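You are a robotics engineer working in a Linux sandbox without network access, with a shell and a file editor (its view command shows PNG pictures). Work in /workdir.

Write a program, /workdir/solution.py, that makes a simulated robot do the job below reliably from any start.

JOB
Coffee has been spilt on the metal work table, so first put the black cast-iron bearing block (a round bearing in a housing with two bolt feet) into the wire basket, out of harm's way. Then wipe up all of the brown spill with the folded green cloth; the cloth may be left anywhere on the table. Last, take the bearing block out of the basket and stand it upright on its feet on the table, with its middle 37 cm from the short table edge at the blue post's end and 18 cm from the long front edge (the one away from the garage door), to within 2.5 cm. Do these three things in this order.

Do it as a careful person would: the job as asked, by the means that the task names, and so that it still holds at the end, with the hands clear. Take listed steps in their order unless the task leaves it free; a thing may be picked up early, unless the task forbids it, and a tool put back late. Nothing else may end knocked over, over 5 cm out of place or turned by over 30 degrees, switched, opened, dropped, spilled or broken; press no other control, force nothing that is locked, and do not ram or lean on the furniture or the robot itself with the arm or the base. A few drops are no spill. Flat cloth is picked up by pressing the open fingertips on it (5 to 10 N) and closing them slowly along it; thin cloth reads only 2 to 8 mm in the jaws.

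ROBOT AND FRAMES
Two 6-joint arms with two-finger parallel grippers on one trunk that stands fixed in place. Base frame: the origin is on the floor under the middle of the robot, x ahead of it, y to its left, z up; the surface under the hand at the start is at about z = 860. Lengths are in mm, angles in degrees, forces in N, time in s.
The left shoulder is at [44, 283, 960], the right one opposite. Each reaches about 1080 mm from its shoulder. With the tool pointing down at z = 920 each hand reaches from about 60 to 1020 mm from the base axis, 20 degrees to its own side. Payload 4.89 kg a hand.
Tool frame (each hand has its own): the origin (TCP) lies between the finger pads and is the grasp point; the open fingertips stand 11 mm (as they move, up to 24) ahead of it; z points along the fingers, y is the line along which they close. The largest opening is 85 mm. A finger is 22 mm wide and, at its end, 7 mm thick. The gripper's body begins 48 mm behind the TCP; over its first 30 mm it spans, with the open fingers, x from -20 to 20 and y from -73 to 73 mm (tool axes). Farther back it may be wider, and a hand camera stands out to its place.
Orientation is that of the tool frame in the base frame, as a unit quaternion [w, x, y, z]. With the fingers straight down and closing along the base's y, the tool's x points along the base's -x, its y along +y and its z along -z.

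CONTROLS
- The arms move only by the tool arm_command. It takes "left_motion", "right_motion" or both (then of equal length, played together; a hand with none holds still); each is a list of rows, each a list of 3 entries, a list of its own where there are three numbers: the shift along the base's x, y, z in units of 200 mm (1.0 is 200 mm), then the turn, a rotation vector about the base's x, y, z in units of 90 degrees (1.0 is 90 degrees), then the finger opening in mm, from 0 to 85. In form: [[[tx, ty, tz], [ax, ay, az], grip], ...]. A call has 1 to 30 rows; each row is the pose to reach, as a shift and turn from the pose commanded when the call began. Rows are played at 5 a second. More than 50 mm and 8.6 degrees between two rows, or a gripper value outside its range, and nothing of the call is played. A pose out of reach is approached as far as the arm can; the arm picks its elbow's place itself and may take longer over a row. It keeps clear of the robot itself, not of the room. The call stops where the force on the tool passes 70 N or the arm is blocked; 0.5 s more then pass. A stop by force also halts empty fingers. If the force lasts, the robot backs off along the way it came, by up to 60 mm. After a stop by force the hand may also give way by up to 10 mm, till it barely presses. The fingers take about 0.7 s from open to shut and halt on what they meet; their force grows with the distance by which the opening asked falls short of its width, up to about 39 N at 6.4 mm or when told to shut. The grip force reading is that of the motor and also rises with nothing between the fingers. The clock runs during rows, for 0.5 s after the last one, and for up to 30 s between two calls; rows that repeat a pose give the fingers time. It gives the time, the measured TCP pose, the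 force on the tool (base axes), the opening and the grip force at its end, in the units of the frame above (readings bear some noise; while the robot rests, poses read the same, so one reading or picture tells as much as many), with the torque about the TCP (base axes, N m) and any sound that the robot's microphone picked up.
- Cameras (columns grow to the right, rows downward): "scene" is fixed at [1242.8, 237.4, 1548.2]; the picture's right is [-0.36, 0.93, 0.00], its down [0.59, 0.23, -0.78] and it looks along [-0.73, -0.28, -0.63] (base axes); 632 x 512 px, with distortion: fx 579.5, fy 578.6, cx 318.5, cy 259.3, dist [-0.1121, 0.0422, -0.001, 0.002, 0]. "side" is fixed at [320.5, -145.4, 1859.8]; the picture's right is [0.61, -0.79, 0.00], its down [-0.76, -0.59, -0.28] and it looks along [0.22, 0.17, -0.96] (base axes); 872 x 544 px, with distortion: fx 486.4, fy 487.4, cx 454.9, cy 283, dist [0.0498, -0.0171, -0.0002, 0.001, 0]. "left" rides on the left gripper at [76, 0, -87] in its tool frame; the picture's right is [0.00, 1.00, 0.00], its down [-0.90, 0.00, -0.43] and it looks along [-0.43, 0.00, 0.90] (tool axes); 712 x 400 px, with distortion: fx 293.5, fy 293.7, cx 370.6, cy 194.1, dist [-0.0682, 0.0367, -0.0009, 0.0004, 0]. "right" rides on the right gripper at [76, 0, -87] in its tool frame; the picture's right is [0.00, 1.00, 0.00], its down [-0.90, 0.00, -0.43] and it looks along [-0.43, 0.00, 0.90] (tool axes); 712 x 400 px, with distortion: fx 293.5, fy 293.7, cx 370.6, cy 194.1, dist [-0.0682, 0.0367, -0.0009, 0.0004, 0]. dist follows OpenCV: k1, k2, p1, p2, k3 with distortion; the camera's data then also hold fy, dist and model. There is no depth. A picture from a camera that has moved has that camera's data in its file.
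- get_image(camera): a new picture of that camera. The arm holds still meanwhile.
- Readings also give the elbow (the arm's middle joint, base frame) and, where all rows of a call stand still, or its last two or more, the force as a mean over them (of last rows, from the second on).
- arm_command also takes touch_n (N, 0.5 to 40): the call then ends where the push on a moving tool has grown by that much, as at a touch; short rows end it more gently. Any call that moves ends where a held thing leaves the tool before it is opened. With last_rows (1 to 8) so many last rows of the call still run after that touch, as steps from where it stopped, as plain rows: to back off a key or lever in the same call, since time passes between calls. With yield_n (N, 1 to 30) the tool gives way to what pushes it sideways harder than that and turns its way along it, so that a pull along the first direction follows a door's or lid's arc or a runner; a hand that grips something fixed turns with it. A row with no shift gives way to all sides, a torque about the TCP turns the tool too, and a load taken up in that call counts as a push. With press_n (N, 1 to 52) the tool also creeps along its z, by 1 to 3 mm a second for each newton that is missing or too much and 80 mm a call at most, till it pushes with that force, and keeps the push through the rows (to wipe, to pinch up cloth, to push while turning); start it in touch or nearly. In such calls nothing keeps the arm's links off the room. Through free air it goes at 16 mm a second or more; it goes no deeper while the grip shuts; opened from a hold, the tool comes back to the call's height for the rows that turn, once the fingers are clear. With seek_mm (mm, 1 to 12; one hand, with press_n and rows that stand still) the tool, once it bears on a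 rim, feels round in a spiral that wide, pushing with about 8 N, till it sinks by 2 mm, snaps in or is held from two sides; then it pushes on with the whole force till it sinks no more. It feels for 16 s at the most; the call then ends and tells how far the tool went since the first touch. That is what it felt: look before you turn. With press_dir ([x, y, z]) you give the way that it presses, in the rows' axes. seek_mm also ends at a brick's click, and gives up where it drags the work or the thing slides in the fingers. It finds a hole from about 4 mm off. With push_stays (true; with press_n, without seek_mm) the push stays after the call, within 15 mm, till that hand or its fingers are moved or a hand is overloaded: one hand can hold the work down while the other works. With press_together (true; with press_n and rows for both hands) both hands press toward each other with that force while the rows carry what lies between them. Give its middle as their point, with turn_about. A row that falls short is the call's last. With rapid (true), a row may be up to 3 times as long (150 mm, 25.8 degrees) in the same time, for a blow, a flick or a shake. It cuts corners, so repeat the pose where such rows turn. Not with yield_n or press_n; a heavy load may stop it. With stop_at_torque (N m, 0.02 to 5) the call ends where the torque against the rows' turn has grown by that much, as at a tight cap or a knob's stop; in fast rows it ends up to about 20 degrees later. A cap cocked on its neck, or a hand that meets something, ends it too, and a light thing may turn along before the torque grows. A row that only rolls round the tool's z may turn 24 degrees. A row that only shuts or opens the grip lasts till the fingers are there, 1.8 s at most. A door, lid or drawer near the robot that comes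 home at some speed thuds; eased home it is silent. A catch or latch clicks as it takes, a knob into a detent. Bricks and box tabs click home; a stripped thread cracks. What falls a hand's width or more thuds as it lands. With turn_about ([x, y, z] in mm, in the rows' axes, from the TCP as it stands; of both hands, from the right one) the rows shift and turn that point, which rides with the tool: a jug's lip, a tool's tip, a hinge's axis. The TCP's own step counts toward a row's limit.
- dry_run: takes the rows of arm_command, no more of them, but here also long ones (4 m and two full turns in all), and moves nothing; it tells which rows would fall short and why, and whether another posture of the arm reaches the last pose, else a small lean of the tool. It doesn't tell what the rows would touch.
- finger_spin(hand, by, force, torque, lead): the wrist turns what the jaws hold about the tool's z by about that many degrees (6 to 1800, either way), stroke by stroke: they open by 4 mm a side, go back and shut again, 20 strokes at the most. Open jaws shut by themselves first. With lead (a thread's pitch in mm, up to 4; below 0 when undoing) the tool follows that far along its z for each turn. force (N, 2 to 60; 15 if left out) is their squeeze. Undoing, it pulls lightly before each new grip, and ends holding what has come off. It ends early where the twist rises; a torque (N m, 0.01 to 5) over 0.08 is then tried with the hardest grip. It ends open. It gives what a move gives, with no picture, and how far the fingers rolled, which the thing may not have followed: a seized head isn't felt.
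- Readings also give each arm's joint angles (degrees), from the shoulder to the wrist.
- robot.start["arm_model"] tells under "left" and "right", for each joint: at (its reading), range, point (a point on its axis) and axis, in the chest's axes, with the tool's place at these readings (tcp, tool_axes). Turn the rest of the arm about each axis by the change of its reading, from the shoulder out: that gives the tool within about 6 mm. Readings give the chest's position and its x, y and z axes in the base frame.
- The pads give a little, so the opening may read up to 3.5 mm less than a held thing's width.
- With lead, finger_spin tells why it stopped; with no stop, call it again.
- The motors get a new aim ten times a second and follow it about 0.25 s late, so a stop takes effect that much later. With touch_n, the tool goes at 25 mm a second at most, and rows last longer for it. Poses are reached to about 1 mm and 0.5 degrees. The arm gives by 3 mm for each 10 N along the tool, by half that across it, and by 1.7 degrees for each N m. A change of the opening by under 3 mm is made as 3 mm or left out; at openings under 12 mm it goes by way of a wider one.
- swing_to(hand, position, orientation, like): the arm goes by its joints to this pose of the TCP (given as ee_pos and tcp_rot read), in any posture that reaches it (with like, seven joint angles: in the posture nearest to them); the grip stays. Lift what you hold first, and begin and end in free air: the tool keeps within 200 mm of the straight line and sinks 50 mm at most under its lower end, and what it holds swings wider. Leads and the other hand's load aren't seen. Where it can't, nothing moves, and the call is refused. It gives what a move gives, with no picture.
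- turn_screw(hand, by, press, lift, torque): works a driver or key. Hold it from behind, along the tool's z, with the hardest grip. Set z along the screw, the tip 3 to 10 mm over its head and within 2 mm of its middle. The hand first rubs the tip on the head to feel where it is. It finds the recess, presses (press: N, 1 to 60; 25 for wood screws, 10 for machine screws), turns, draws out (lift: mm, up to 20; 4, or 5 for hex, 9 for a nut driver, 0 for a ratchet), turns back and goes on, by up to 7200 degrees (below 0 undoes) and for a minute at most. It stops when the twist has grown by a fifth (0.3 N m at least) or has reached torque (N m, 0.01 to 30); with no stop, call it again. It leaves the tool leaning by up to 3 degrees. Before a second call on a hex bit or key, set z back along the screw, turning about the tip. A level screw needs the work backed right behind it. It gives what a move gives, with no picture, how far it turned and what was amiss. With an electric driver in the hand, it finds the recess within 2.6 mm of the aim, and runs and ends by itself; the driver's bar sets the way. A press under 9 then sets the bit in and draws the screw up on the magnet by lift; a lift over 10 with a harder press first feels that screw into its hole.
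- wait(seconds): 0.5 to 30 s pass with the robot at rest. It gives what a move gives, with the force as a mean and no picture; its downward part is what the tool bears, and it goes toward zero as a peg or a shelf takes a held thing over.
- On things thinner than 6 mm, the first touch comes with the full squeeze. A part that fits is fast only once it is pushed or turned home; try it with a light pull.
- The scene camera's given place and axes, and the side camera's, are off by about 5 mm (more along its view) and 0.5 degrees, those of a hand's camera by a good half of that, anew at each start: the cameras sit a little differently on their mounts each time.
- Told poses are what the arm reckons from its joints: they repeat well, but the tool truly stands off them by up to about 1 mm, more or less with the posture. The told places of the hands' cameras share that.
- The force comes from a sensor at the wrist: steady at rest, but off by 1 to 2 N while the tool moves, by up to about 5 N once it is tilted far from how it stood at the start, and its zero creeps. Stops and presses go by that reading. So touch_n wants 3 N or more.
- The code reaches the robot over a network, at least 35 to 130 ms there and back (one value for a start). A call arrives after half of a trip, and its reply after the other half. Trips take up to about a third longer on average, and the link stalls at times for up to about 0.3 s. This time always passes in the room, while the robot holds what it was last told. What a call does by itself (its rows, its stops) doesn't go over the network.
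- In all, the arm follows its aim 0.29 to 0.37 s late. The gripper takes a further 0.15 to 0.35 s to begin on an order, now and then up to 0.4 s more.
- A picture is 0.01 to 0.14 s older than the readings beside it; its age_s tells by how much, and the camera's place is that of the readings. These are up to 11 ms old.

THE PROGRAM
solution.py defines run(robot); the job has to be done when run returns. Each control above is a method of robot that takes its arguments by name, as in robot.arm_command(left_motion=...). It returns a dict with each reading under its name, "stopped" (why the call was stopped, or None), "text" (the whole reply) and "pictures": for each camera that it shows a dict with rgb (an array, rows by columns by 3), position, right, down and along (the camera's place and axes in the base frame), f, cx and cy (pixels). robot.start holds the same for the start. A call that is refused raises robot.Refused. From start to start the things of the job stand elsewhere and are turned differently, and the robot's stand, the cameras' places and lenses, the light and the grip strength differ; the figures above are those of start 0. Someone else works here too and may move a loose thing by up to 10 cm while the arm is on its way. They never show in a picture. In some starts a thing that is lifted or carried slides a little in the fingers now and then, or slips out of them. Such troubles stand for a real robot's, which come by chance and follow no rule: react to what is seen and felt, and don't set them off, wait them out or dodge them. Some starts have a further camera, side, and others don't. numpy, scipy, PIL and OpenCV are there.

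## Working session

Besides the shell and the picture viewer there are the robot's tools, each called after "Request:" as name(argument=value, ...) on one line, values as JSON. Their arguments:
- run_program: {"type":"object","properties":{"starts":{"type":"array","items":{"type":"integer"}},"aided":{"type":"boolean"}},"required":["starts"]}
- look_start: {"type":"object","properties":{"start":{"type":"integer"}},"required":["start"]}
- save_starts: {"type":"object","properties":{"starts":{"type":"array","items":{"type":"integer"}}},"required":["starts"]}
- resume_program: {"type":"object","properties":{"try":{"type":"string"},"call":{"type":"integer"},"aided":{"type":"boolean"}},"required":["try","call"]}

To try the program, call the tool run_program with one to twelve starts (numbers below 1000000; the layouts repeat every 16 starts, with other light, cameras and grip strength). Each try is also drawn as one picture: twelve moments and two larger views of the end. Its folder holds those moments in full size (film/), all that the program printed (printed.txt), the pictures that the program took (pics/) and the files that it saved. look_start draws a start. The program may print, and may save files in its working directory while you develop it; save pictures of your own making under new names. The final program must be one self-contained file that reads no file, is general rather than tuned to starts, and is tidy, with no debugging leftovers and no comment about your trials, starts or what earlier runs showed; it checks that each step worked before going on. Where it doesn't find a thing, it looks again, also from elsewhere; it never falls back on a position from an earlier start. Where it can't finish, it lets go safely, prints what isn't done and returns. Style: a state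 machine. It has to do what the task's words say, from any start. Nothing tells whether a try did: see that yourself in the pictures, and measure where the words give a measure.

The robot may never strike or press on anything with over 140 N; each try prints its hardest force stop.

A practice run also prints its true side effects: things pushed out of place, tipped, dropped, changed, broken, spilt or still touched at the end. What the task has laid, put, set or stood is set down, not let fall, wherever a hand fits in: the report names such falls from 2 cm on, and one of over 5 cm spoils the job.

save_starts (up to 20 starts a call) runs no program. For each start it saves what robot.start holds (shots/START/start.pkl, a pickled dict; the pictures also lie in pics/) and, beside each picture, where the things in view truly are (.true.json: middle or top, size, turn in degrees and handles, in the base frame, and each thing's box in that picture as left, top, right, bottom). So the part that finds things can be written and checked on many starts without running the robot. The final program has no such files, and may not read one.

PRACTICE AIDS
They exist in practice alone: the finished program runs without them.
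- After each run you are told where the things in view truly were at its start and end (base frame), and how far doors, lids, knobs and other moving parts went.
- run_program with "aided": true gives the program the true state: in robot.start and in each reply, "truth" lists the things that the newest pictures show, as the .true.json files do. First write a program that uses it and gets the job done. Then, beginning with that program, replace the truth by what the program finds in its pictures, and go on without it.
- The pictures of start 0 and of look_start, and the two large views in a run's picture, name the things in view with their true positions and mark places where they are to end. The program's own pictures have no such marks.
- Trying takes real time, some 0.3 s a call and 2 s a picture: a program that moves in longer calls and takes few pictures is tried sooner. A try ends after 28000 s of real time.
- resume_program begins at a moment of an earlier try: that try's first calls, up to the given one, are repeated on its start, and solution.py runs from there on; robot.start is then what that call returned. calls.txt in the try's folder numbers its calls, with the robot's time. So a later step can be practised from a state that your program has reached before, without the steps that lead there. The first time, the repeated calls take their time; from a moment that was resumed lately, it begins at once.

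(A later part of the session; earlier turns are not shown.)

```bash
cd /workdir && cat src/f_job.py
```

```text
# ---------------------------------------------------------------- the job

PARKED = {"right": camera_pose([480, -640, 1340], 75, 48), "left": camera_pose([470, 480, 1320], -80, 60)}
SURVEYS = [("right", (530, -380, 1400), 14), ("right", (540, -170, 1380), 12),
           ("left", (600, 90, 1280), 14), ("left", (560, 260, 1330), 8)]
SURVEY_SHIFTS = np.array([(0, 0, 0), (-50, -60, 10), (30, 50, -30)])
TASKS = ["put the bearing block into the basket", "wipe up the spill", "stand the bearing block on its spot"]
STOW, WIPE, STAND = range(3)
CARRY_SPEED = 110.0
SURE_BLOCK, LIKELY_BLOCK, SURE_BASKET, LIKELY_BASKET = 0.55, 0.45, 0.55, 0.5


def other(hand):
    return HANDS[1 - HANDS.index(hand)]


class Job:
    """The state machine. Each state is a method that checks its own result and returns the next state."""

    def __init__(self, robot):
        self.robot, self.body = robot, Body(robot)
        self.task = STOW
        self.room = None
        self.block = None       # the block's pose, where it is known
        self.hints = []         # places to look for it
        self.set_down = False   # whether it was last left by a gentle touch
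        self.grasp = None       # the planned hold
        self.hold = None        # the tool's real pose in the block's frame, while it is held
        self.way = []           # the block's poses still to go through
        self.unloaded = 0.0     # the force reading before the block was lifted
        self.surveyed = False   # whether the room is still as the last survey found it
        self.surveys = 0

    def run(self):
        state, visits = self.survey, {}
        limits = {self.survey: 14, self.recover: 10, self.wipe: 12}
        while state is not None:
            visits[state] = visits.get(state, 0) + 1
            if visits[state] > limits.get(state, 40):
                state = self.give_up
            try:
                state = state()
            except (Setback, self.robot.Refused) as setback:
                print(f"{state.__name__}: {setback}")
                state = None if state == self.give_up else self.recover

    # ------------------------------------------------------------ getting about

    def bring(self, hand, target):
        """Brings an empty hand to a pose, around what is on the table."""
        body, now = self.body, self.body.tool(hand)
        if distance(now, target) < 5 and angle(now, target) < 2:
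            return
        way = [target] if self.room is None else free_way(
            self.room, body.arms[hand], now, target, body.width(hand), self.block, body.trails[hand])
        if way is None:
            raise Setback(f"no free way for the {hand} hand")
        for corner in way:
            body.go(hand, corner)

    def travel(self, hand, target):
        """Parks the other hand, then brings this one to a pose."""
        self.bring(other(hand), PARKED[other(hand)])
        self.bring(hand, target)

    def withdraw(self):
        """Parks both hands, the lower one first, by the joints if there is no straight way."""
        for hand in sorted(HANDS, key=lambda hand: self.body.tool(hand)[2, 3]):
            try:
                self.bring(hand, PARKED[hand])
            except Setback:
                self.body.swing(hand, PARKED[hand])

    def look(self, hand):
        """A view for finding the block, with other black things masked out."""
        return self.body.look(hand).behind(self.room.black_parts())

    def look_at(self, spot, wish):
        """A close view of a spot from a free place with a clear sight, or None; wish(yaw, pitch) adds to its cost."""
        options = [(hand, yaw, pitch, far) for hand in HANDS for yaw in range(-180, 180, 20)
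                   for pitch in (10, 25, 40) for far in (260, 330, 400)]
        costs = []
        for hand, yaw, pitch, far in options:
            tool = aimed_pose(spot, far, yaw, pitch)
            sight = np.linspace(apply(tool, [CAMERA_AT])[0], spot, 30)
            free = self.room.hand_room(self.body.arms[hand], tool[None], 85)[0]
            hidden = 12 * max(0, 35 - self.room.gap(sight[sight[:, 2] > TABLE_Z + 110]).min())
            effort = 0.25 * distance(self.body.tool(hand), tool) + 0.5 * angle(self.body.tool(hand), tool)
            costs.append(far + hidden + effort + wish(yaw, pitch) if free > 30 else np.inf)
        if np.isinf(min(costs)):
            return None
        hand, yaw, pitch, far = options[int(np.argmin(costs))]
        self.travel(hand, aimed_pose(spot, far, yaw, pitch))
        return self.look(hand)

    def basket_moved(self, view):
        """Whether a view shows the basket clearly elsewhere than it was; if so, its new place is noted."""
        known = self.room.basket
        basket, score = refine(known, basket_judge([view]), (6, 6, 0, 0, 0, 3), 8)
        if score < LIKELY_BASKET:
            basket, score = find_basket([view], self.room.table)
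        turned = abs(np.sin(np.radians(heading(basket[:3, 0]) - heading(known[:3, 0]))))
        doubt = 0.025 * np.linalg.norm(view.place - known[:3, 3])
        if score > LIKELY_BASKET and max(distance(basket, known), BAIL_HALF * turned) > doubt:
            self.room.basket, self.surveyed = basket, False
        return not self.surveyed

    def ground(self, point):
        return float(self.room.ground(point))

    # ------------------------------------------------------------ finding things

    def survey(self):
        """Looks over the table from above, each time from somewhat other places."""
        if self.room is None:
            for hand in HANDS:
                tool = self.body.tool(hand)
                self.body.go(hand, shifted(tool, max(0, 1200 - tool[2, 3]) * UP))
        shift = SURVEY_SHIFTS[self.surveys % len(SURVEY_SHIFTS)]
        self.surveys += 1
        views = []
        for hand, place, pitch in SURVEYS:
            self.travel(hand, camera_pose(place + shift, 0, pitch))
            self.body.grip(hand, 85)
            views.append(self.body.look(hand))
        table = find_table(views) if self.room is None else self.room.table
        if table is None:
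            return self.survey
        basket, score = find_basket(views, table)
        cloths = [cloth for cloth in (find_cloth(view, table) for view in views[::-1]) if cloth is not None]
        if score < SURE_BASKET or not cloths:
            return self.survey
        room = Room(table, basket, cloths[0], np.zeros((0, 3)) if self.room is None else self.room.spill)
        room.note_spill(find_spill(views[2], table))
        if self.room is None and len(room.spill) == 0:
            return self.survey
        self.room, self.surveyed = room, True
        views = [view.behind(room.black_parts()) for view in views]
        grid = level_grid(table, np.arange(0, 560, 4.0), np.arange(-1000, 0, 4.0), TABLE_Z + 25)
        fits = [search_block([view for view in views if view.sees(dark)] or views, dark, self.ground(dark))
                for dark in dark_spots(views, grid, 8)]
        self.hints = self.hints[:1] + [fit[0][:3, 3] for fit in sorted(fits, key=lambda fit: -fit[1])[:3]]
        return self.wipe if self.task == WIPE or (self.task == STAND and room.cloth_in_way()) else self.locate

    def locate(self):
        """Looks closely, from two sides, where the block is thought to be."""
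        if not self.hints:
            return self.survey
        spot = self.hints.pop(0)
        first = self.look_at(spot, lambda yaw, pitch: 2 * abs(pitch - 25))
        if first is None:
            return self.locate
        steps = np.arange(-160, 161, 4.0)
        darks = dark_spots([first], level_grid(pose(spot), steps, steps, TABLE_Z + 25), 4)
        block, score = max((search_block([first], dark, self.ground(dark)) for dark in darks),
                           key=lambda fit: fit[1], default=(None, 0))
        if score < LIKELY_BLOCK:
            return self.locate
        axis, former = heading(block[:3, 0]), heading(first.axes[2])
        second = self.look_at(block[:3, 3], lambda yaw, pitch: 4 * (40 - pitch) + 150 * abs(
            np.sin(np.radians(yaw - axis))) + 200 * max(0, np.cos(np.radians(yaw - former)) - 0.4))
        if second is None:
            return self.locate
        block, score = search_block([first, second], block[:3, 3], self.ground(block[:3, 3]))
        if score < SURE_BLOCK:
            return self.locate
        self.block = block
        return self.choose

    # ------------------------------------------------------------ moving the block

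    def choose(self):
        """Judges where the block is, and plans its next move."""
        room, block, arms = self.room, self.block, self.body.arms
        self.hints = [block[:3, 3]]
        if self.task == STOW:
            arrived = room.in_basket(block)
        else:
            arrived = stands(block, 8) and np.linalg.norm((block[:3, 3] - room.spot)[:2]) < 9
        if not (arrived and self.set_down):
            plan = plan_righting(room, arms, block)
            for leans in ((40,), (25, 10), (52, -15)):
                plan = plan or self.plan_carry(grasps_of(block, leans), self.goal_cost)
            plan = plan or plan_drag(room, arms, block)
            if plan:
                self.grasp, self.way = plan
                return self.pick
        if not arrived:
            raise Setback("found no way to move the block")
        self.task += 1
        return self.wipe if self.task == WIPE else self.finish

    def goal_cost(self, rests):
        """How good resting poses are for the present task; a lying block first goes where it can be stood up."""
        room, centres = self.room, rests[:, :3, 3]
        if self.task == STOW and (not lies(self.block) or room.in_basket(self.block)):
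            off_middle = np.linalg.norm((centres - room.basket[:3, 3])[:, :2], axis=1)
            return np.where(room.in_basket(rests), 3 * off_middle, np.inf)
        if not lies(self.block):
            miss = np.linalg.norm((centres - room.spot)[:, :2], axis=1)
            return np.where(miss < 0.75 * STEP, miss, np.inf)
        free, places = np.zeros(len(rests)), room.harbours(rests)
        for grasp in righting_grasps(self.block):
            free[places] = np.maximum(free[places], in_chunks(
                lambda part: righting_room(room, self.body.arms, grasp, part), rests[places]))
        return 300 * tightness(free, 8, 16)

    def plan_carry(self, grasps, goal_cost):
        """One of the grasps and the corners of the block's way with it, or None."""
        held = self.hold is not None
        if not held and max(access(self.room, self.body.arms, grasp, self.block[None])[0] for grasp in grasps) < 2:
            return None
        planner = CarryPlanner(self.room, self.body.arms, self.block, grasps, held)
        plan = planner.plan(goal_cost)
        if plan is None:
            return None
        grasp, way = plan
        if self.task == STAND and np.linalg.norm((way[-1, :3, 3] - self.room.spot)[:2]) < STEP:
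            way[-1, :2, 3] = self.room.spot[:2]
        way = planner.straightened(grasp, way)
        if not held and angle(self.block, settled(self.room, self.block)) > 15:
            way.insert(0, shifted(self.block, (way[0][2, 3] + 10 - self.block[2, 3]) * UP))
        return grasp, way

    def pick(self):
        """Comes up to the block, looking on the way whether it is still there, and grips it."""
        body, grasp, hand, planned = self.body, self.grasp, self.grasp.hand, self.block
        standoff = backed(planned @ grasp.tool, STANDOFF)
        self.travel(hand, standoff)
        body.grip(hand, grasp.opening)
        self.unloaded = body.lift_force(hand)
        if self.room.wall_gap(planned[:3, 3]) < 120 and self.basket_moved(body.look(other(hand))):
            return self.survey
        for back, speed, guard in ((55, 80, {}), (0, 25, {"touch_n": 6})):
            block, score = settle_block([self.look(hand)], self.block, self.ground(self.block[:3, 3]))
            if score < LIKELY_BLOCK:
                body.go(hand, standoff, 100)
                return self.locate
            self.block, aim = block, backed(block @ grasp.tool, back)
            if distance(block, planned) > 12 or angle(block, planned) > 14:
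                body.go(hand, standoff, 100)
                return self.choose if score > 0.7 or distance(block, planned) < 12 else self.locate
            body.move(hand, aim, speed, **guard)
            if distance(body.tool(hand), aim) > 6:
                body.go(hand, standoff, 100)
                return self.locate
        body.grip(hand, 0)
        self.hold, self.set_down = np.linalg.inv(self.block) @ body.tool(hand), False
        if abs(body.width(hand) - grasp.width) > 5:
            return self.let_go
        return self.nudge if grasp.light else self.carry

    def carry(self):
        """Takes the block along its way leg by leg, watching the basket and how the block sits in the fingers."""
        body, hand = self.body, self.grasp.hand
        while self.way:
            before, start = self.block, body.tool(hand)
            stopped = body.move(hand, self.way.pop(0) @ self.grasp.tool, CARRY_SPEED)
            self.block = body.tool(hand) @ np.linalg.inv(self.hold)
            self.hints = [(before[:3, 3] + 2 * self.block[:3, 3]) / 3]
            loose = abs(body.width(hand) - self.grasp.width) > 5
            borne = self.unloaded - body.lift_force(hand) > 2.5
            if body.width(hand) < 15 or (not borne and (loose or self.room.height(self.block) < 22)):
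                return self.let_go
            if stopped or not borne:
                body.move(hand, start, CARRY_SPEED)
                self.block, self.surveyed = body.tool(hand) @ np.linalg.inv(self.hold), False
            block, score = held_block(self.look(hand), body.tool(hand), self.block)
            if score > LIKELY_BLOCK:
                self.block, self.hold = block, np.linalg.inv(block) @ body.tool(hand)
            slid = distance(self.hold, self.grasp.tool) > 8 or angle(self.hold, self.grasp.tool) > 9
            entering = self.task == STOW and self.way and not self.room.in_basket(self.block)
            if entering and self.surveyed and self.basket_moved(body.look(other(hand))):
                return self.replan
            if stopped or not borne or ((slid or loose) and (self.way or not self.can_put_down())):
                return self.replan
        return self.put_down

    def touchdown(self):
        """The tool's pose when the block, held as it is now, rests level on what is under it."""
        return settled(self.room, self.block) @ self.hold

    def can_put_down(self):
        return self.room.hand_room(self.body.arms[self.grasp.hand], self.touchdown()[None], self.grasp.opening)[0] > 0

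    def replan(self):
        """Plans anew with the hold as it is now: to the goal if that is near, else to a place to grip again."""
        room = self.room

        def cost(rests):
            pause = np.where(room.harbours(rests) | (room.in_basket(rests) & room.in_basket(self.block)), 400, np.inf)
            return np.minimum(pause, self.goal_cost(rests)) if self.surveyed else pause

        self.grasp = Grasp(self.grasp.hand, self.hold, self.body.width(self.grasp.hand), self.grasp.opening)
        self.grasp, self.way = self.plan_carry([self.grasp], cost) or (self.grasp, self.way)
        return self.carry

    def put_down(self):
        """Lowers the block till the table or the basket's floor takes its weight."""
        body, hand = self.body, self.grasp.hand
        rest = self.touchdown()
        body.move(hand, shifted(rest, 7 * UP), 60)
        self.set_down = bool(body.move(hand, shifted(rest, -22 * UP), 10, touch_n=4))
        self.set_down = self.set_down and body.width(hand) > 15
        self.block = body.tool(hand) @ np.linalg.inv(self.hold)
        self.hints = [self.block[:3, 3]]
        return self.let_go

    def nudge(self):
        """With a light hold, rolls a lying block onto its feet or drags a hemmed-in one free."""
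        body, hand = self.body, self.grasp.hand
        tools = [body.tool(hand)] + [shifted(step @ self.hold, 2 * UP) for step in self.way[1:]]
        body.play(hand, along_way(tools, 5.0, 4.0)[1:], touch_n=25)
        self.block = body.tool(hand) @ np.linalg.inv(self.hold)
        self.hints = [self.block[:3, 3]]
        return self.let_go

    def let_go(self):
        """Opens the fingers, draws back along them and sees how the block was left."""
        body, hand = self.body, self.grasp.hand
        self.hold = None
        body.grip(hand, self.grasp.opening)
        backs = np.array([backed(body.tool(hand), back) for back in np.linspace(10, STANDOFF, 13)])
        rooms = self.room.hand_room(body.arms[hand], backs, self.grasp.opening)
        free = np.cumprod(rooms > min(2, rooms[0] - 2)).sum()
        body.go(hand, backs[free - 1], 100)
        block, score = settle_block([self.look(hand)], self.block, self.ground(self.block[:3, 3]))
        self.set_down = self.set_down and distance(block, self.block) < 20
        self.block = block if self.set_down and score > SURE_BLOCK else None
        if not self.surveyed or (not self.set_down and self.room.wall_gap(block[:3, 3]) < 100):
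            return self.survey
        return self.locate if self.block is None else self.choose

    # ------------------------------------------------------------ wiping

    def cloth_place(self, wish):
        """The place nearest to a wished one where the cloth lies on the table and touches nothing."""
        room = self.room
        places = wish + lattice(120, 6)
        pad = box(np.linspace(-1, 1, 7), np.linspace(-1, 1, 7), [0]) * [*CLOTH_HALF, 0] @ room.cloth[:3, :3].T
        points = places[:, None] + pad
        free = np.minimum.reduce([room.wall_gap(points) - 20, room.crowd_gap(points) - 15, room.edge_gap(points)])
        return places[np.argmax(np.minimum(free.min(1), 0))]

    def slide_cloth(self, hand, corners):
        """Runs slowly through poses with the fingertips pressed down, for as long as they stay on the cloth."""
        body = self.body
        strokes = along_way([body.tool(hand)] + corners, 5.0)
        for _ in range(len(strokes) // 4):
            rows = np.concatenate([[body.tool(hand)], strokes[1:26]])
            rows[:, 2, 3] = rows[0, 2, 3]
            stopped = body.play(hand, rows, press_n=9, touch_n=20)
            strokes = strokes[np.argmin([distance(row, body.tool(hand)) for row in rows]) if stopped else 25:]
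            slid_off = body.tool(hand)[2, 3] < corners[0][2, 3] - 0.7 * CLOTH_HEIGHT
            if len(strokes) < 2 or slid_off or bumped(stopped):
                return

    def wipe(self):
        """Presses the fingertips on the cloth and slides it to the spill, round over it and out of the way."""
        body, room = self.body, self.room
        places = [apply(room.table, [CLOTH_REST])[0]]
        if len(room.spill):
            middle = (room.spill.max(0) + room.spill.min(0)) / 2
            places = [middle] + [middle + 32 * turn(yaw * UP)[0] for yaw in range(-90, 631, 30)] + [middle] + places
        over = pose(UP * (CLOTH_HEIGHT + tip_reach(85)), tool_turn(0, 0))
        spare = body.arms["left"].solve(shifted(over, np.array(places + [room.cloth[:3, 3]])))[0]
        hand = "left" if spare.min() > 20 else "right"
        self.travel(hand, shifted(over, room.cloth[:3, 3] + 150 * UP))
        body.grip(hand, 85)
        for height in (60, 12):
            cloth = find_cloth(body.look(hand), room.table)
            if cloth is None:
                return self.survey
            room.cloth = cloth
            body.go(hand, shifted(over, cloth[:3, 3] + height * UP), 120)
        if body.move(hand, shifted(over, room.cloth[:3, 3] - 10 * UP), 15, touch_n=5):
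            self.slide_cloth(hand, [shifted(over, self.cloth_place(place)) for place in places])
        body.go(hand, shifted(body.tool(hand), 150 * UP))
        return self.inspect

    def inspect(self):
        """Looks for what is left of the spill, and at the cloth and the basket."""
        room = self.room
        middle = room.spill.mean(0) if len(room.spill) else room.spot
        self.travel("left", camera_pose([middle[0] - 60, middle[1] + 30, 1260], 0, 8))
        view = self.body.look("left")
        cloth = find_cloth(view, room.table)
        if cloth is None:
            return self.survey
        room.cloth = cloth
        room.note_spill(find_spill(view, room.table))
        if len(room.spill) or room.cloth_in_way():
            return self.wipe
        self.task = STAND
        return self.survey if self.basket_moved(self.body.look("right")) else self.locate

    # ------------------------------------------------------------ ending

    def recover(self):
        """After a setback: puts down what is held, or else takes the hands away and looks at everything anew."""
        if self.hold is not None:
            return self.put_down
        self.withdraw()
        return self.survey

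    def finish(self):
        self.withdraw()
        print("Done.")

    def give_up(self):
        print("Not done: " + "; ".join(TASKS[self.task:]))
        if self.hold is not None:
            self.put_down()
            self.let_go()
        self.withdraw()


def run(robot):
    Job(robot).run()
```

```bash
cd /workdir && cat src/e_body.py
```

```text
# ---------------------------------------------------------------- moving and looking

class Setback(Exception):
    """A step didn't come out as it should."""


def bumped(stopped):
    """Whether a move was stopped for another reason than a thing coming away from the fingers."""
    return bool(stopped) and "left the tool" not in stopped


class Body:
    """The robot's latest readings, its moves and its cameras."""

    def __init__(self, robot):
        self.robot, self.reading = robot, robot.start
        self.arms = {hand: Arm(robot.start, hand) for hand in HANDS}
        self.openings = dict.fromkeys(HANDS, 85.0)
        self.mounts = {hand: [] for hand in HANDS}
        self.trails = {hand: [] for hand in HANDS}

    def tool(self, hand):
        w, x, y, z = self.reading[hand + "_tcp_rot"]
        return pose(self.reading[hand + "_ee_pos"], Rotation.from_quat([x, y, z, w]).as_matrix())

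    def width(self, hand):
        return float(np.clip(self.reading[hand + "_gripper_width"], 0, 85))

    def lift_force(self, hand):
        return float(self.reading[hand + "_contact_force"][2])

    def play(self, hand, poses, **options):
        """Runs through poses, one to a row, and tells why the robot stopped, if it did."""
        for first in range(0, len(poses), 30):
            now = self.tool(hand)
            rows = [[((aim[:3, 3] - now[:3, 3]) / 200).tolist(), (turn_between(now, aim) / 90).tolist(),
                     self.openings[hand]] for aim in poses[first:first + 30]]
            self.reading = self.robot.arm_command(**{hand + "_motion": rows}, **options)
            if self.reading["stopped"]:
                break
        return self.reading["stopped"]

    def move(self, hand, target, speed=200.0, **options):
        """Goes straight to a pose, easing in and out."""
        start = self.tool(hand)
        self.trails[hand] = self.trails[hand][-5:] + [start]
        rows = max(distance(start, target) / (speed / 5), angle(start, target) / min(speed / 20, 7.5))
        count = int(np.ceil(rows)) + (0 if options else 2)
        paces = np.minimum(np.minimum(np.arange(count) + 1, count - np.arange(count)), 1 if options else 3)
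        share = (np.cumsum(paces) / paces.sum())[:, None]
        poses = varied(start, share * np.r_[target[:3, 3] - start[:3, 3], turn_between(start, target)])
        return self.play(hand, poses, **options)

    def go(self, hand, target, speed=200.0):
        """A move through free air, which has to arrive."""
        for _ in range(2):
            stopped = self.move(hand, target, speed)
            if bumped(stopped):
                raise Setback(f"the {hand} hand was stopped: {stopped}")
            if distance(self.tool(hand), target) < 8:
                return
        raise Setback(f"the {hand} hand didn't arrive")

    def swing(self, hand, target):
        """Draws back, rises above the basket and goes to a pose by the joints."""
        self.move(hand, backed(self.tool(hand), 80), 80)
        self.move(hand, shifted(self.tool(hand), max(0, 1250 - self.tool(hand)[2, 3]) * UP), 80)
        x, y, z, w = Rotation.from_matrix(target[:3, :3]).as_quat().tolist()
        self.reading = self.robot.swing_to(hand=hand, position=target[:3, 3].tolist(), orientation=[w, x, y, z],
                                           like=list(self.robot.start[hand + "_joint angles"]))

    def grip(self, hand, opening):
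        if opening != self.openings[hand]:
            self.openings[hand] = float(opening)
            self.play(hand, [self.tool(hand)] * 6)

    def balls(self, camera):
        """Both arms as balls that hide things from a camera."""
        balls = []
        for hand in HANDS:
            tool, own = self.tool(hand), hand == camera
            parts = np.vstack([finger_balls(self.width(hand)), palm_balls(self.width(hand))])
            parts = parts[parts[:, 0] < 45] if own else parts
            links = self.arms[hand].solve(tool)[2]
            balls += [np.column_stack([apply(tool, parts[:, :3]), parts[:, 3] + (2 if own else 15)]),
                      np.column_stack([links, np.full(len(links), ARM_RADIUS + 15)])]
        return np.vstack(balls)

    def look(self, camera):
        picture = self.robot.get_image(camera=camera)["pictures"][camera]
        tool, known = self.tool(camera), self.mounts[camera]
        if len(known) < 3 and self.width(camera) > 80:
            error = mount_error(picture, tool, self.width(camera))
            known += [] if error is None else [error]
        return View(picture, tool[:3, :3] @ np.median(known or [np.zeros(3)], 0)).behind(self.balls(camera))
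```

```bash
cd /workdir && cat src/d_plan.py
```

```text
# ---------------------------------------------------------------- the room

# In the table's frame: where the block is to stand, and where the cloth is left.
SPOT, CLOTH_REST = (180, -370, 0), (170, -115, 0)
# Zones to keep out of at the back of the table, in its frame: least x, least y, greatest y, height.
LID = (276, -855, -433, 26)
CROWD = [LID, (485, -855, -433, 55), (290, -1500, -855, 70), (366, -258, -166, 25), (365, -140, 0, 66),
         (472, -433, 0, 28), (540, -1500, 0, 220)]
BLOCK_ENDS = box([-55, 0, 55], [0], [-25])
BLOCK_BALLS = np.array([(x, y, -23, 10) for x in (-53, 53) for y in (-7, 7)]
                       + [(x, 0, -20, 13) for x in (-36, -12, 12, 36)]
                       + [(x, 0, z, 13) for x in (-17, 17) for z in (-3, 15)] + [(0, 0, 18, 13), (0, 8, 0, 13)], float)


def rectangle_gap(x, y, half):
    """Signed distance from a rectangle's border, below 0 inside."""
    dx, dy = np.abs(x) - half[0], np.abs(y) - half[1]
    return np.minimum(np.maximum(dx, dy), 0) + np.sqrt(np.maximum(dx, 0) ** 2 + np.maximum(dy, 0) ** 2)


def coordinates(frame, points):
    return np.moveaxis(to_local(frame, points).astype(np.float32), -1, 0)


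def length(*parts):
    return np.sqrt(sum(part ** 2 for part in parts))


def zone_gap(zone, x, y, z=0.0):
    front, right, left, height = zone
    return length(np.maximum(front - x, 0), np.maximum(np.maximum(right - y, y - left), 0), np.maximum(z - height, 0))


class Room:
    """What has been found so far, and how much room it leaves."""

    def __init__(self, table, basket, cloth, spill):
        self.table, self.basket, self.cloth, self.spill = table, basket, cloth, spill
        self.spot = apply(table, [SPOT])[0]

    def wall_gap(self, points):
        """Level distance from the basket's walls, below 0 inside."""
        x, y, _ = coordinates(self.basket, points)
        return rectangle_gap(x, y, BASKET_HALF)

    def ground(self, points):
        """The height of the table, the steel lid or the basket's floor under points."""
        floor = points[..., 2] - (coordinates(self.basket, points)[2] - BASKET_FLOOR) / self.basket[2, 2]
        on_lid = zone_gap(LID, *coordinates(self.table, points)[:2]) == 0
        return np.where(self.wall_gap(points) < 0, floor, TABLE_Z + LID[3] * on_lid)

    def height(self, block):
        """How far the block's lowest point is above what is under it."""
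        return float(apply(block, BLOCK_CORNERS)[:, 2].min() - self.ground(block[:3, 3]))

    def edge_gap(self, points):
        """Level distance from the table's front and short edges, below 0 beyond them."""
        x, y, _ = coordinates(self.table, points)
        return np.minimum(x, -y)

    def crowd_gap(self, points):
        """Level distance from the crowded back of the table."""
        x, y, _ = coordinates(self.table, points)
        return np.minimum.reduce([zone_gap(zone, x, y) for zone in CROWD])

    def cloth_gap(self, points):
        x, y, _ = coordinates(self.cloth, points)
        return rectangle_gap(x, y, CLOTH_HALF)

    def spill_gap(self, points):
        if len(self.spill) == 0:
            return np.full(points.shape[:-1], np.inf)
        centre = self.spill.mean(0)
        return length(*np.moveaxis(points - centre, -1, 0)[:2]) - np.linalg.norm(self.spill - centre, axis=1).max()

    def gap(self, points):
        """Distance from the basket's wires, the cloth and the things at the back of the table."""
        x, y, z = coordinates(self.basket, points)
        walls = length(rectangle_gap(x, y, BASKET_HALF), np.maximum(z - BASKET_RIM, 0)) - 3
        bail = length(rectangle_gap(x, np.maximum(z, 0), (BAIL_HALF - 20, BAIL_HEIGHT - 20)) - 20, y) - 4
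        grip = length(np.maximum(np.abs(x) - 50, 0), y, z - BAIL_HEIGHT) - 8
        x, y, z = coordinates(self.table, points)
        cloth = length(np.maximum(self.cloth_gap(points), 0), np.maximum(z - CLOTH_HEIGHT, 0))
        return np.minimum.reduce([walls, bail, grip, cloth] + [zone_gap(zone, x, y, z) for zone in CROWD])

    def black_parts(self):
        """The bail's grip and the lid's seal, which could be taken for the block, as balls that hide things."""
        front, right, left, height = LID
        grip = apply(self.basket, box(np.linspace(-48, 48, 13), [0], [BAIL_HEIGHT]))
        seal = np.vstack([box([front + 11], np.arange(left - 11, right, -10), [height / 2]),
                          box(np.arange(front + 11, 560, 10), [left - 11], [height / 2])])
        centres = np.vstack([grip, apply(self.table, seal)])
        return np.column_stack([centres, np.full(len(centres), 14.0)])

    def note_spill(self, brown):
        """The spill is now the brown seen on the bare table, and what the cloth hides of the former one."""
        bare = (self.cloth_gap(brown) > 8) & (self.wall_gap(brown) > 0) & (self.crowd_gap(brown) > 5)
        self.spill = np.vstack([brown[bare], self.spill[self.cloth_gap(self.spill) <= 8]])

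    def cloth_in_way(self):
        return self.cloth_gap(self.spot) < 90

    def in_basket(self, blocks):
        return self.wall_gap(apply(blocks, BLOCK_BALLS[:, :3])).max(-1) < 0

    def harbours(self, blocks):
        """Whether the block may be put down there for a while."""
        centres, ends = blocks[:, :3, 3], apply(blocks, BLOCK_ENDS)
        free = np.minimum.reduce([self.crowd_gap(ends), self.spill_gap(ends), self.cloth_gap(ends), self.wall_gap(ends)])
        return (free.min(1) > 25) & (self.edge_gap(centres) > 80) & (np.linalg.norm(centres - self.spot, axis=1) > 70)

    def block_room(self, blocks):
        return (self.gap(apply(blocks, BLOCK_BALLS[:, :3])) - BLOCK_BALLS[:, 3]).min(-1)

    def hand_room(self, arm, tools, opening):
        """The least distance of hand and arm from anything; below 0 also where the arm can't reach."""
        spare, _, links = arm.solve(tools)
        room, reached = np.full(spare.shape, -50.0), spare > 10
        balls = np.vstack([finger_balls(opening), palm_balls(opening)])
        centres = np.concatenate([apply(tools[reached], balls[:, :3]), links[reached]], -2)
        radii = np.r_[balls[:, 3], np.full(links.shape[-2], ARM_RADIUS)]
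        lowest = (centres[..., 2] - radii).min(-1) - self.ground(tools[reached][:, :3, 3])
        room[reached] = np.minimum((self.gap(centres) - radii).min(-1), 4 * lowest)
        return room


# ---------------------------------------------------------------- grasps

STANDOFF = 130.0


class Grasp:
    """A hand's hold on the block: the tool's pose in the block's frame, the width there and the opening to come with.

    A light hold is good for dragging or tipping the block, not for carrying it.
    """

    def __init__(self, hand, tool, width, opening, light=False):
        self.hand, self.tool, self.width, self.opening, self.light = hand, tool, width, opening, light


def grasp_pose(centre, closing, down, lean, depth):
    """The tool with its jaws along one axis, leant about it away from a downward direction."""
    closing = np.array(closing, float)
    down = down - (down @ closing) * closing
    down /= np.linalg.norm(down)
    rotation = turn(-lean * closing) @ np.column_stack([np.cross(closing, down), closing, down])
    return backed(pose(centre, rotation), depth)


def stands(block, within=45):
    return block[2, 2] > np.cos(np.radians(within))


def lies(block):
    return abs(block[2, 1]) > np.cos(np.radians(45))


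def levelled(block):
    """The rotation in which the block is carried: upright, or flat on the face that it lies on."""
    if lies(block):
        return turn(heading(block[:3, 0]) * UP) @ turn([ATTITUDES[1 if block[2, 1] > 0 else 2][0], 0, 0])
    return turn((heading(block[:3, 1]) - 90) * UP)


def grasps_of(block, leans):
    """Holds across the housing's faces or, on a lying block, from its sole to its crown."""
    down = -levelled(block)[2]
    if lies(block):
        up = np.sign(block[2, 1])
        return [Grasp(hand, grasp_pose([0, 9 * up, -1.5], [0, 0, side], down, lean, 4), 61, 82)
                for hand in HANDS for side in (-1, 1) for lean in leans]
    return [Grasp(hand, grasp_pose([0, 4.5, 0], [0, side, 0], down, lean, 8), 31, 48)
            for hand in HANDS for side in (-1, 1) for lean in leans]


def access(room, arms, grasp, blocks):
    """The room that the open hand has on its way in to the block, and out again."""
    tools = blocks @ grasp.tool
    return np.min([room.hand_room(arms[grasp.hand], backed(tools, back), grasp.opening)
                   for back in np.linspace(0, STANDOFF, 9)], 0)


def settled(room, block):
    """The block level on the ground under it."""
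    return resting(block[:3, 3], levelled(block), float(room.ground(block[:3, 3])))


# ---------------------------------------------------------------- nudging a fallen block

PAD_RIM = box([-11, 0, 11], [0], tip_reach(60) - np.arange(36))


def round_pinch(hand, block, side, lean):
    """A light hold with the pads' rims on both sides of the round housing, just above where it flares."""
    down = np.array([0, -np.sign(block[2, 1]), 0]) if lies(block) else -UP
    tool = grasp_pose([0, 9 * down[1] + 2.5 * lies(block), 0], [side, 0, 0], down, lean, tip_reach(60))
    _, ys, zs = apply(tool, PAD_RIM).T
    return Grasp(hand, shifted(tool, (2 - zs[np.abs(ys) < 11].min()) * UP), 60, 80, light=True)


def pinches(block):
    """All sorts of light holds, also with the jaws tipped sideways: on the housing, and on a lying block's feet."""
    leans = range(-48, 49, 12)
    ways = [(hand, side, lean) for hand in HANDS for side in (-1, 1) for lean in leans]
    holds = grasps_of(block, leans) + [round_pinch(hand, block, side, lean) for hand, side, lean in ways]
    if lies(block):
        down = np.array([0, -np.sign(block[2, 1]), 0])
        feet = [Grasp(hand, grasp_pose([end, 0, -24.5], [0, 0, side], down, lean, tip_reach(14)), 15, 36)
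                for hand, side, lean in ways for end in (-50, 50)]
        holds += [foot for foot in feet if foot.tool[0, 2] * np.sign(foot.tool[0, 3]) < 0.3]
    return [Grasp(hold.hand, hold.tool @ pose(rotation=turn([tip, 0, 0])), hold.width, hold.opening, light=True)
            for hold in holds for tip in ((-10, 0, 10) if hold.width > 50 else (-22, -11, 0, 11, 22))]


def righting_grasps(block):
    """The light holds that come from the side of a lying block's crown."""
    return [round_pinch(hand, block, side, -30 * side * np.sign(block[2, 1])) for hand in HANDS for side in (-1, 1)]


def righting_way(blocks):
    """The poses of lying blocks as they roll over the lower edge of their soles till they would fall on their feet."""
    up = np.sign(blocks[0, 2, 1])
    roll = np.degrees(np.arctan2(blocks[0, 2, 1], blocks[0, 2, 2])) - 12 * up
    edge = np.array([0, -16 * up, -BORE_HEIGHT])
    return [blocks @ pose(edge, turn([-share * roll, 0, 0])) @ pose(-edge) for share in np.linspace(0, 1, 7)]


def righting_room(room, arms, grasp, blocks):
    """The room there is for standing lying blocks up where they lie."""
    way = righting_way(blocks)
    free = [access(room, arms, grasp, way[0]), access(room, arms, grasp, way[-1]),
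            room.block_room(way[-1]), room.edge_gap(way[-1][:, :3, 3]) - 45, room.wall_gap(blocks[:, :3, 3])]
    return np.min(free + [room.hand_room(arms[grasp.hand], step @ grasp.tool, grasp.width) for step in way[2:-1]], 0)


def plan_righting(room, arms, block):
    """A light hold and the way for standing the block up where it lies, or None."""
    blocks = settled(room, block)[None]
    options = righting_grasps(block) if lies(block) and angle(block, blocks[0]) < 15 else []
    free, grasp = max(((righting_room(room, arms, grasp, blocks)[0], grasp) for grasp in options),
                      key=lambda option: option[0], default=(0, None))
    return (grasp, [step[0] for step in righting_way(blocks)]) if free > 4 else None


def step_counts(free):
    """For each cell of a grid: the number of steps from its middle through free cells."""
    steps = np.full(free.shape, np.inf)
    steps[tuple(np.array(free.shape) // 2)] = 0
    neighbours = ndimage.generate_binary_structure(3, 2)
    for count in range(1, 60):
        steps[free & np.isinf(steps) & ndimage.binary_dilation(np.isfinite(steps), neighbours)] = count
    return steps


def plan_drag(room, arms, block):
    """A light hold and the way for dragging a hemmed-in block to where a firm hold has more room, or None."""
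    def measure(function, cells):
        values = np.full(cells.shape, -np.inf)
        values[cells] = in_chunks(function, rests[cells])
        return values

    def ease(blocks):
        firm = np.max([access(room, arms, grasp, blocks) for grasp in grasps_of(block, (40, 25))], 0)
        along_bail = np.abs(blocks[:, :3, 0] @ room.basket[:3, 0]) * room.in_basket(blocks)
        return np.minimum(firm, 18) - 40 * along_bail ** 2

    start = settled(room, block)
    index = np.moveaxis(np.indices((29, 29, 33)), 0, -1)
    moves = np.insert((index - (14, 14, 16)) * (8, 8, 7.5), [2, 2, 2], 0, -1)
    rests = varied(start, moves.reshape(-1, 6)).reshape(*index.shape[:3], 4, 4)
    free = room.edge_gap(rests[..., :3, 3]) > min(room.edge_gap(start[:3, 3]) - 1, 30)
    block_rooms = measure(room.block_room, free)
    free = np.isfinite(step_counts(block_rooms > np.clip(room.block_room(start) - 2, -8, 5)))
    gains = measure(ease, free & (index % 2 == 0).all(-1) & (block_rooms > 4)) - ease(start[None])[0]
    holds = pinches(block)
    rooms = np.array([access(room, arms, hold, block[None])[0] for hold in holds])
    fitting = [k for k in np.argsort(-rooms) if rooms[k] > -4]
    least, best = np.inf, None
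    for k in fitting[::len(fitting) // 40 + 1]:
        hold = holds[k]
        hand_rooms = measure(lambda part: room.hand_room(arms[hold.hand], part @ hold.tool, hold.width), free)
        steps = step_counts(hand_rooms > min(rooms[k] - 1, 3))
        costs = np.where(gains > 3, steps - 3 * gains + 0.6 * max(12 - rooms[k], 0) ** 2, np.inf)
        costs[measure(lambda part: access(room, arms, hold, part), costs < least) < min(rooms[k], 1)] = np.inf
        if costs.min() < least:
            least, best = costs.min(), (hold, steps, index.reshape(-1, 3)[costs.argmin()])
    if best is None:
        return None
    hold, steps, end = best
    way = [end]
    while steps[tuple(way[0])] > 0:
        before = index[(steps == steps[tuple(way[0])] - 1) & (np.sum((index - way[0]) ** 2, -1) <= 2)]
        way.insert(0, before[np.argmin(np.sum((before - (14, 14, 16)) ** 2, 1))])
    return hold, [rests[tuple(cell)] for cell in way]


# ---------------------------------------------------------------- planning a carry

STEP, YAW_STEP = 16.0, 15.0
LIFTS = np.array([15.0, 29.0, 51.0, 73.0, 96.0, 112.0])
TURN_COST, LEG_COST, REGRASP_COST = 1.3, 60.0, 1500.0


def tightness(room, least, easy):
    """0 with ample room, 1 with the least that will do, infinite with less."""
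    return np.where(room < least, np.inf, np.clip((easy - room) / (easy - least), 0, 1) ** 2)


def block_cost(room, blocks):
    """What each mm costs with the block there: the more, the worse a slip would end or the less room it has."""
    centres = blocks[:, :3, 3]
    ends = apply(blocks, BLOCK_ENDS)
    height = centres[:, 2] + (BLOCK_CORNERS @ blocks[0, 2, :3]).min() - room.ground(ends).max(1)
    walls, high = room.wall_gap(ends), np.clip((height - 15) / 50, 0, 1)
    inside = walls.max(1) < 0
    brink = np.clip(1 - room.edge_gap(centres) / (60 + 50 * high), 0, 2) ** 2
    cost = 1 + 4 * high + 3 * (~inside & (walls.min(1) < 10)) + 25 * brink * ~inside
    cost += 2 * (room.spill_gap(ends).min(1) < 20) + 4 * (room.cloth_gap(ends).min(1) < 10)
    cost += 4 * high * (room.crowd_gap(ends).min(1) < 20) + 6 * tightness(room.block_room(blocks), 9, 22)
    return np.where(height < 10, np.inf, cost)


def hand_cost(room, arms, grasp, blocks):
    return 6 * tightness(room.hand_room(arms[grasp.hand], blocks @ grasp.tool, grasp.width), 6, 22)


def in_chunks(function, poses):
    return np.concatenate([np.zeros(0)] + [function(poses[k:k + 4000]) for k in range(0, len(poses), 4000)])


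class CarryPlanner:
    """Searches a lattice of block poses, one layer for each grasp, for the safest way to where it should rest."""

    def __init__(self, room, arms, block, grasps, held=False):
        self.room, self.arms, self.block, self.grasps, self.held = room, arms, block, grasps, held
        frame = pose([*room.basket[:2, 3], TABLE_Z], turn(heading(room.basket[:3, 0]) * UP))
        steps = np.arange(-44, 45) * STEP
        places = level_grid(frame, steps, steps, TABLE_Z)
        x, y, _ = coordinates(room.table, places)
        wanted = np.array([to_local(room.table, point) for point in (block[:3, 3], frame[:3, 3], room.spot)])
        cells = np.argwhere((x > -30) & (x < max(wanted[:, 0].max() + 20, 340))
                            & (y > wanted[:, 1].min() - 200) & (y < min(wanted[:, 1].max() + 110, 0)))
        yaws = np.arange(0, 360, YAW_STEP)
        level = levelled(block)
        turns = frame[:3, :3] @ turn((yaws - heading(level[:3, 0]))[:, None] * UP) @ level
        cell, lift, yaw = np.indices((len(cells), len(LIFTS), len(yaws))).reshape(3, -1)
        self.sole = -(BLOCK_CORNERS @ level[2]).min()
        poses = pose(places[tuple(cells[cell].T)] + (LIFTS[lift] + self.sole)[:, None] * UP, turns[yaw])
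        cost = in_chunks(lambda part: block_cost(room, part), poses)
        free = np.isfinite(cost)
        self.poses, self.index = poses[free], np.column_stack([cells[cell], lift, yaw])[free]
        self.costs = [cost[free] + in_chunks(lambda part: hand_cost(room, arms, grasp, part), self.poses)
                      for grasp in grasps]

    def links(self):
        """Pairs of neighbouring poses and the distances between them."""
        turns = int(360 / YAW_STEP)
        numbers = np.full((*(self.index[:, :2].max(0) + 2), len(LIFTS) + 1, turns), -1)
        numbers[tuple(self.index.T)] = np.arange(len(self.index))
        moves = [(x, y, 0, spin) for x, y in ((1, 0), (0, 1), (1, 1), (1, -1)) for spin in (-1, 0, 1)]
        pairs = []
        for move in moves + [(0, 0, 0, 1), (0, 0, 1, 0)]:
            x, y, lift, yaw = (self.index + move).T
            others = numbers[x, y, lift, yaw % turns]
            a = np.flatnonzero(others >= 0)
            shift = np.linalg.norm(self.poses[a, :3, 3] - self.poses[others[a], :3, 3], axis=1)
            pairs.append((a, others[a], np.hypot(shift, move[3] * YAW_STEP * TURN_COST)))
        return [np.concatenate(column) for column in zip(*pairs)]

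    def lowered(self, poses):
        centres = poses[..., :3, 3]
        return shifted(poses, (self.room.ground(centres) + self.sole - centres[..., 2])[..., None] * UP)

    def rest_cost(self, grasp, rests):
        room = np.minimum(access(self.room, self.arms, grasp, rests), self.room.block_room(rests) - 3)
        return 600 * tightness(room, 6, 20)

    def start_links(self, grasp, cost):
        """Lattice poses that the block can be brought to first, and at what cost."""
        start = pose(self.block[:3, 3], levelled(self.block))
        ease = 0 if self.held else 600 * tightness(access(self.room, self.arms, grasp, self.block[None])[0], 2, 16)
        offsets = self.poses[:, :3, 3] - start[:3, 3]
        aside, rise = length(*offsets.T[:2]), offsets[:, 2]
        near = np.flatnonzero((aside < 2.5 * STEP) & (rise > (-12 if self.held else 5)) & np.isfinite(cost))
        turned = np.linalg.norm(turn_between(start, self.poses[near]), axis=1) if len(near) else near
        effort = ease + 20 * aside[near] + 10 * turned + 8 * np.abs(rise[near])
        return near[turned < 32], effort[turned < 32]

    def plan(self, goal_cost):
        """The first grasp and the block's way with it, or None if there is no way.

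        goal_cost tells for resting poses what it costs to end there. Other grasps may take over on the way.
        """
        room, count = self.room, len(self.poses)
        a, b, lengths = self.links()
        low = np.flatnonzero(self.poses[:, 2, 3] - self.lowered(self.poses)[:, 2, 3] < 23)
        rests = self.lowered(self.poses[low])
        wish = goal_cost(rests)
        relay = room.harbours(rests) & (self.index[low, :2].sum(1) % 2 == 0) & (len(self.grasps) > 1)
        stations = len(self.grasps) * count + np.arange(len(low))
        source = len(self.grasps) * count + len(low)
        edges, ends = [], []
        for layer, (grasp, cost) in enumerate(zip(self.grasps, self.costs)):
            first = layer * count
            rest = np.full(len(low), np.inf)
            useful = (relay | np.isfinite(wish)) & np.isfinite(cost[low])
            rest[useful] = in_chunks(lambda part: self.rest_cost(grasp, part), rests[useful])
            near, effort = self.start_links(grasp, cost)
            edges += [(first + a, first + b, lengths * (cost[a] + cost[b]) / 2),
                      (stations[relay], first + low[relay], rest[relay] + REGRASP_COST / 2),
                      (np.full(len(near), source), first + near, effort + 1e5)]
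            ends.append((first + low, rest + wish))
        tails, heads, weights = [np.concatenate(column) for column in zip(*edges)]
        keep = np.isfinite(weights)
        graph = coo_matrix((weights[keep], (tails[keep], heads[keep])), shape=(source + 1,) * 2)
        totals, before = dijkstra(graph.tocsr(), directed=False, indices=source, return_predecessors=True)
        goals, extras = [np.concatenate(column) for column in zip(*ends)]
        if len(goals) == 0 or np.isinf(totals[goals] + extras).all():
            return None
        chain = [goals[np.argmin(totals[goals] + extras)]]
        while before[chain[0]] != source:
            chain.insert(0, before[chain[0]])
        layer = chain[0] // count
        legs = next((k for k, node in enumerate(chain) if node // count != layer), len(chain))
        return self.grasps[layer], self.poses[np.array(chain[:legs]) % count]

    def straightened(self, grasp, way):
        """The cheapest choice of corners out of a way's poses."""
        totals, before = [0.0], [0]
        for end in range(1, len(way)):
            legs = [between(way[start], way[end], 7.0, 4.0) for start in range(end)]
            poses = np.concatenate(legs)
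            costs = block_cost(self.room, poses) + hand_cost(self.room, self.arms, grasp, poses)
            means = [part.mean() for part in np.split(costs, np.cumsum([len(leg) for leg in legs])[:-1])]
            means[-1] = min(means[-1], 50.0)
            options = [totals[start] + LEG_COST + means[start] * (1 + np.hypot(
                distance(way[start], way[end]), TURN_COST * angle(way[start], way[end]))) for start in range(end)]
            totals.append(min(options))
            before.append(int(np.argmin(options)))
        corners = [len(way) - 1]
        while corners[0]:
            corners.insert(0, before[corners[0]])
        return [way[k] for k in corners]


# ---------------------------------------------------------------- planning an empty hand's way

def free_way(room, arm, start, target, opening, block, trail):
    """Corners of a short way for an empty hand that keeps clear of things, or None."""
    nodes = [start, target] + list(trail)
    for end in (start, target):
        nodes += [backed(end, 70), backed(end, 150)]
        nodes += [shifted(end, (height - end[2, 3]) * UP) for height in (1130, 1200) if height > end[2, 3]]
    for x, y in ((480, arm.base[1] / 2), (650, arm.base[1] / 4)):
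        nodes.append(pose([x, y, 1190], tool_turn(heading([x, y] - arm.base[:2]), 15)))

    def clearance(tools):
        free = room.hand_room(arm, tools, opening)
        if block is None:
            return free
        return np.minimum(free, np.linalg.norm(tools[:, :3, 3] - block[:3, 3], axis=1) - 85)

    rooms = clearance(np.array(nodes))
    lengths = np.zeros((len(nodes), len(nodes)))
    for i, j in zip(*np.triu_indices(len(nodes), 1)):
        least = clearance(between(nodes[i], nodes[j], 10.0, 4.0)).min()
        if least >= min(12, rooms[i] - 2 if i < 2 else 12, rooms[j] - 2 if j < 2 else 12):
            span = np.hypot(distance(nodes[i], nodes[j]), 3 * angle(nodes[i], nodes[j]))
            lengths[i, j] = 100 + span * (1 + 2 * np.clip(1 - least / 45, 0, 2))
    totals, before = dijkstra(lengths, directed=False, indices=1, return_predecessors=True)
    if np.isinf(totals[0]):
        return None
    way = [before[0]]
    while way[-1] != 1:
        way.append(before[way[-1]])
    return [nodes[k] for k in way]
```

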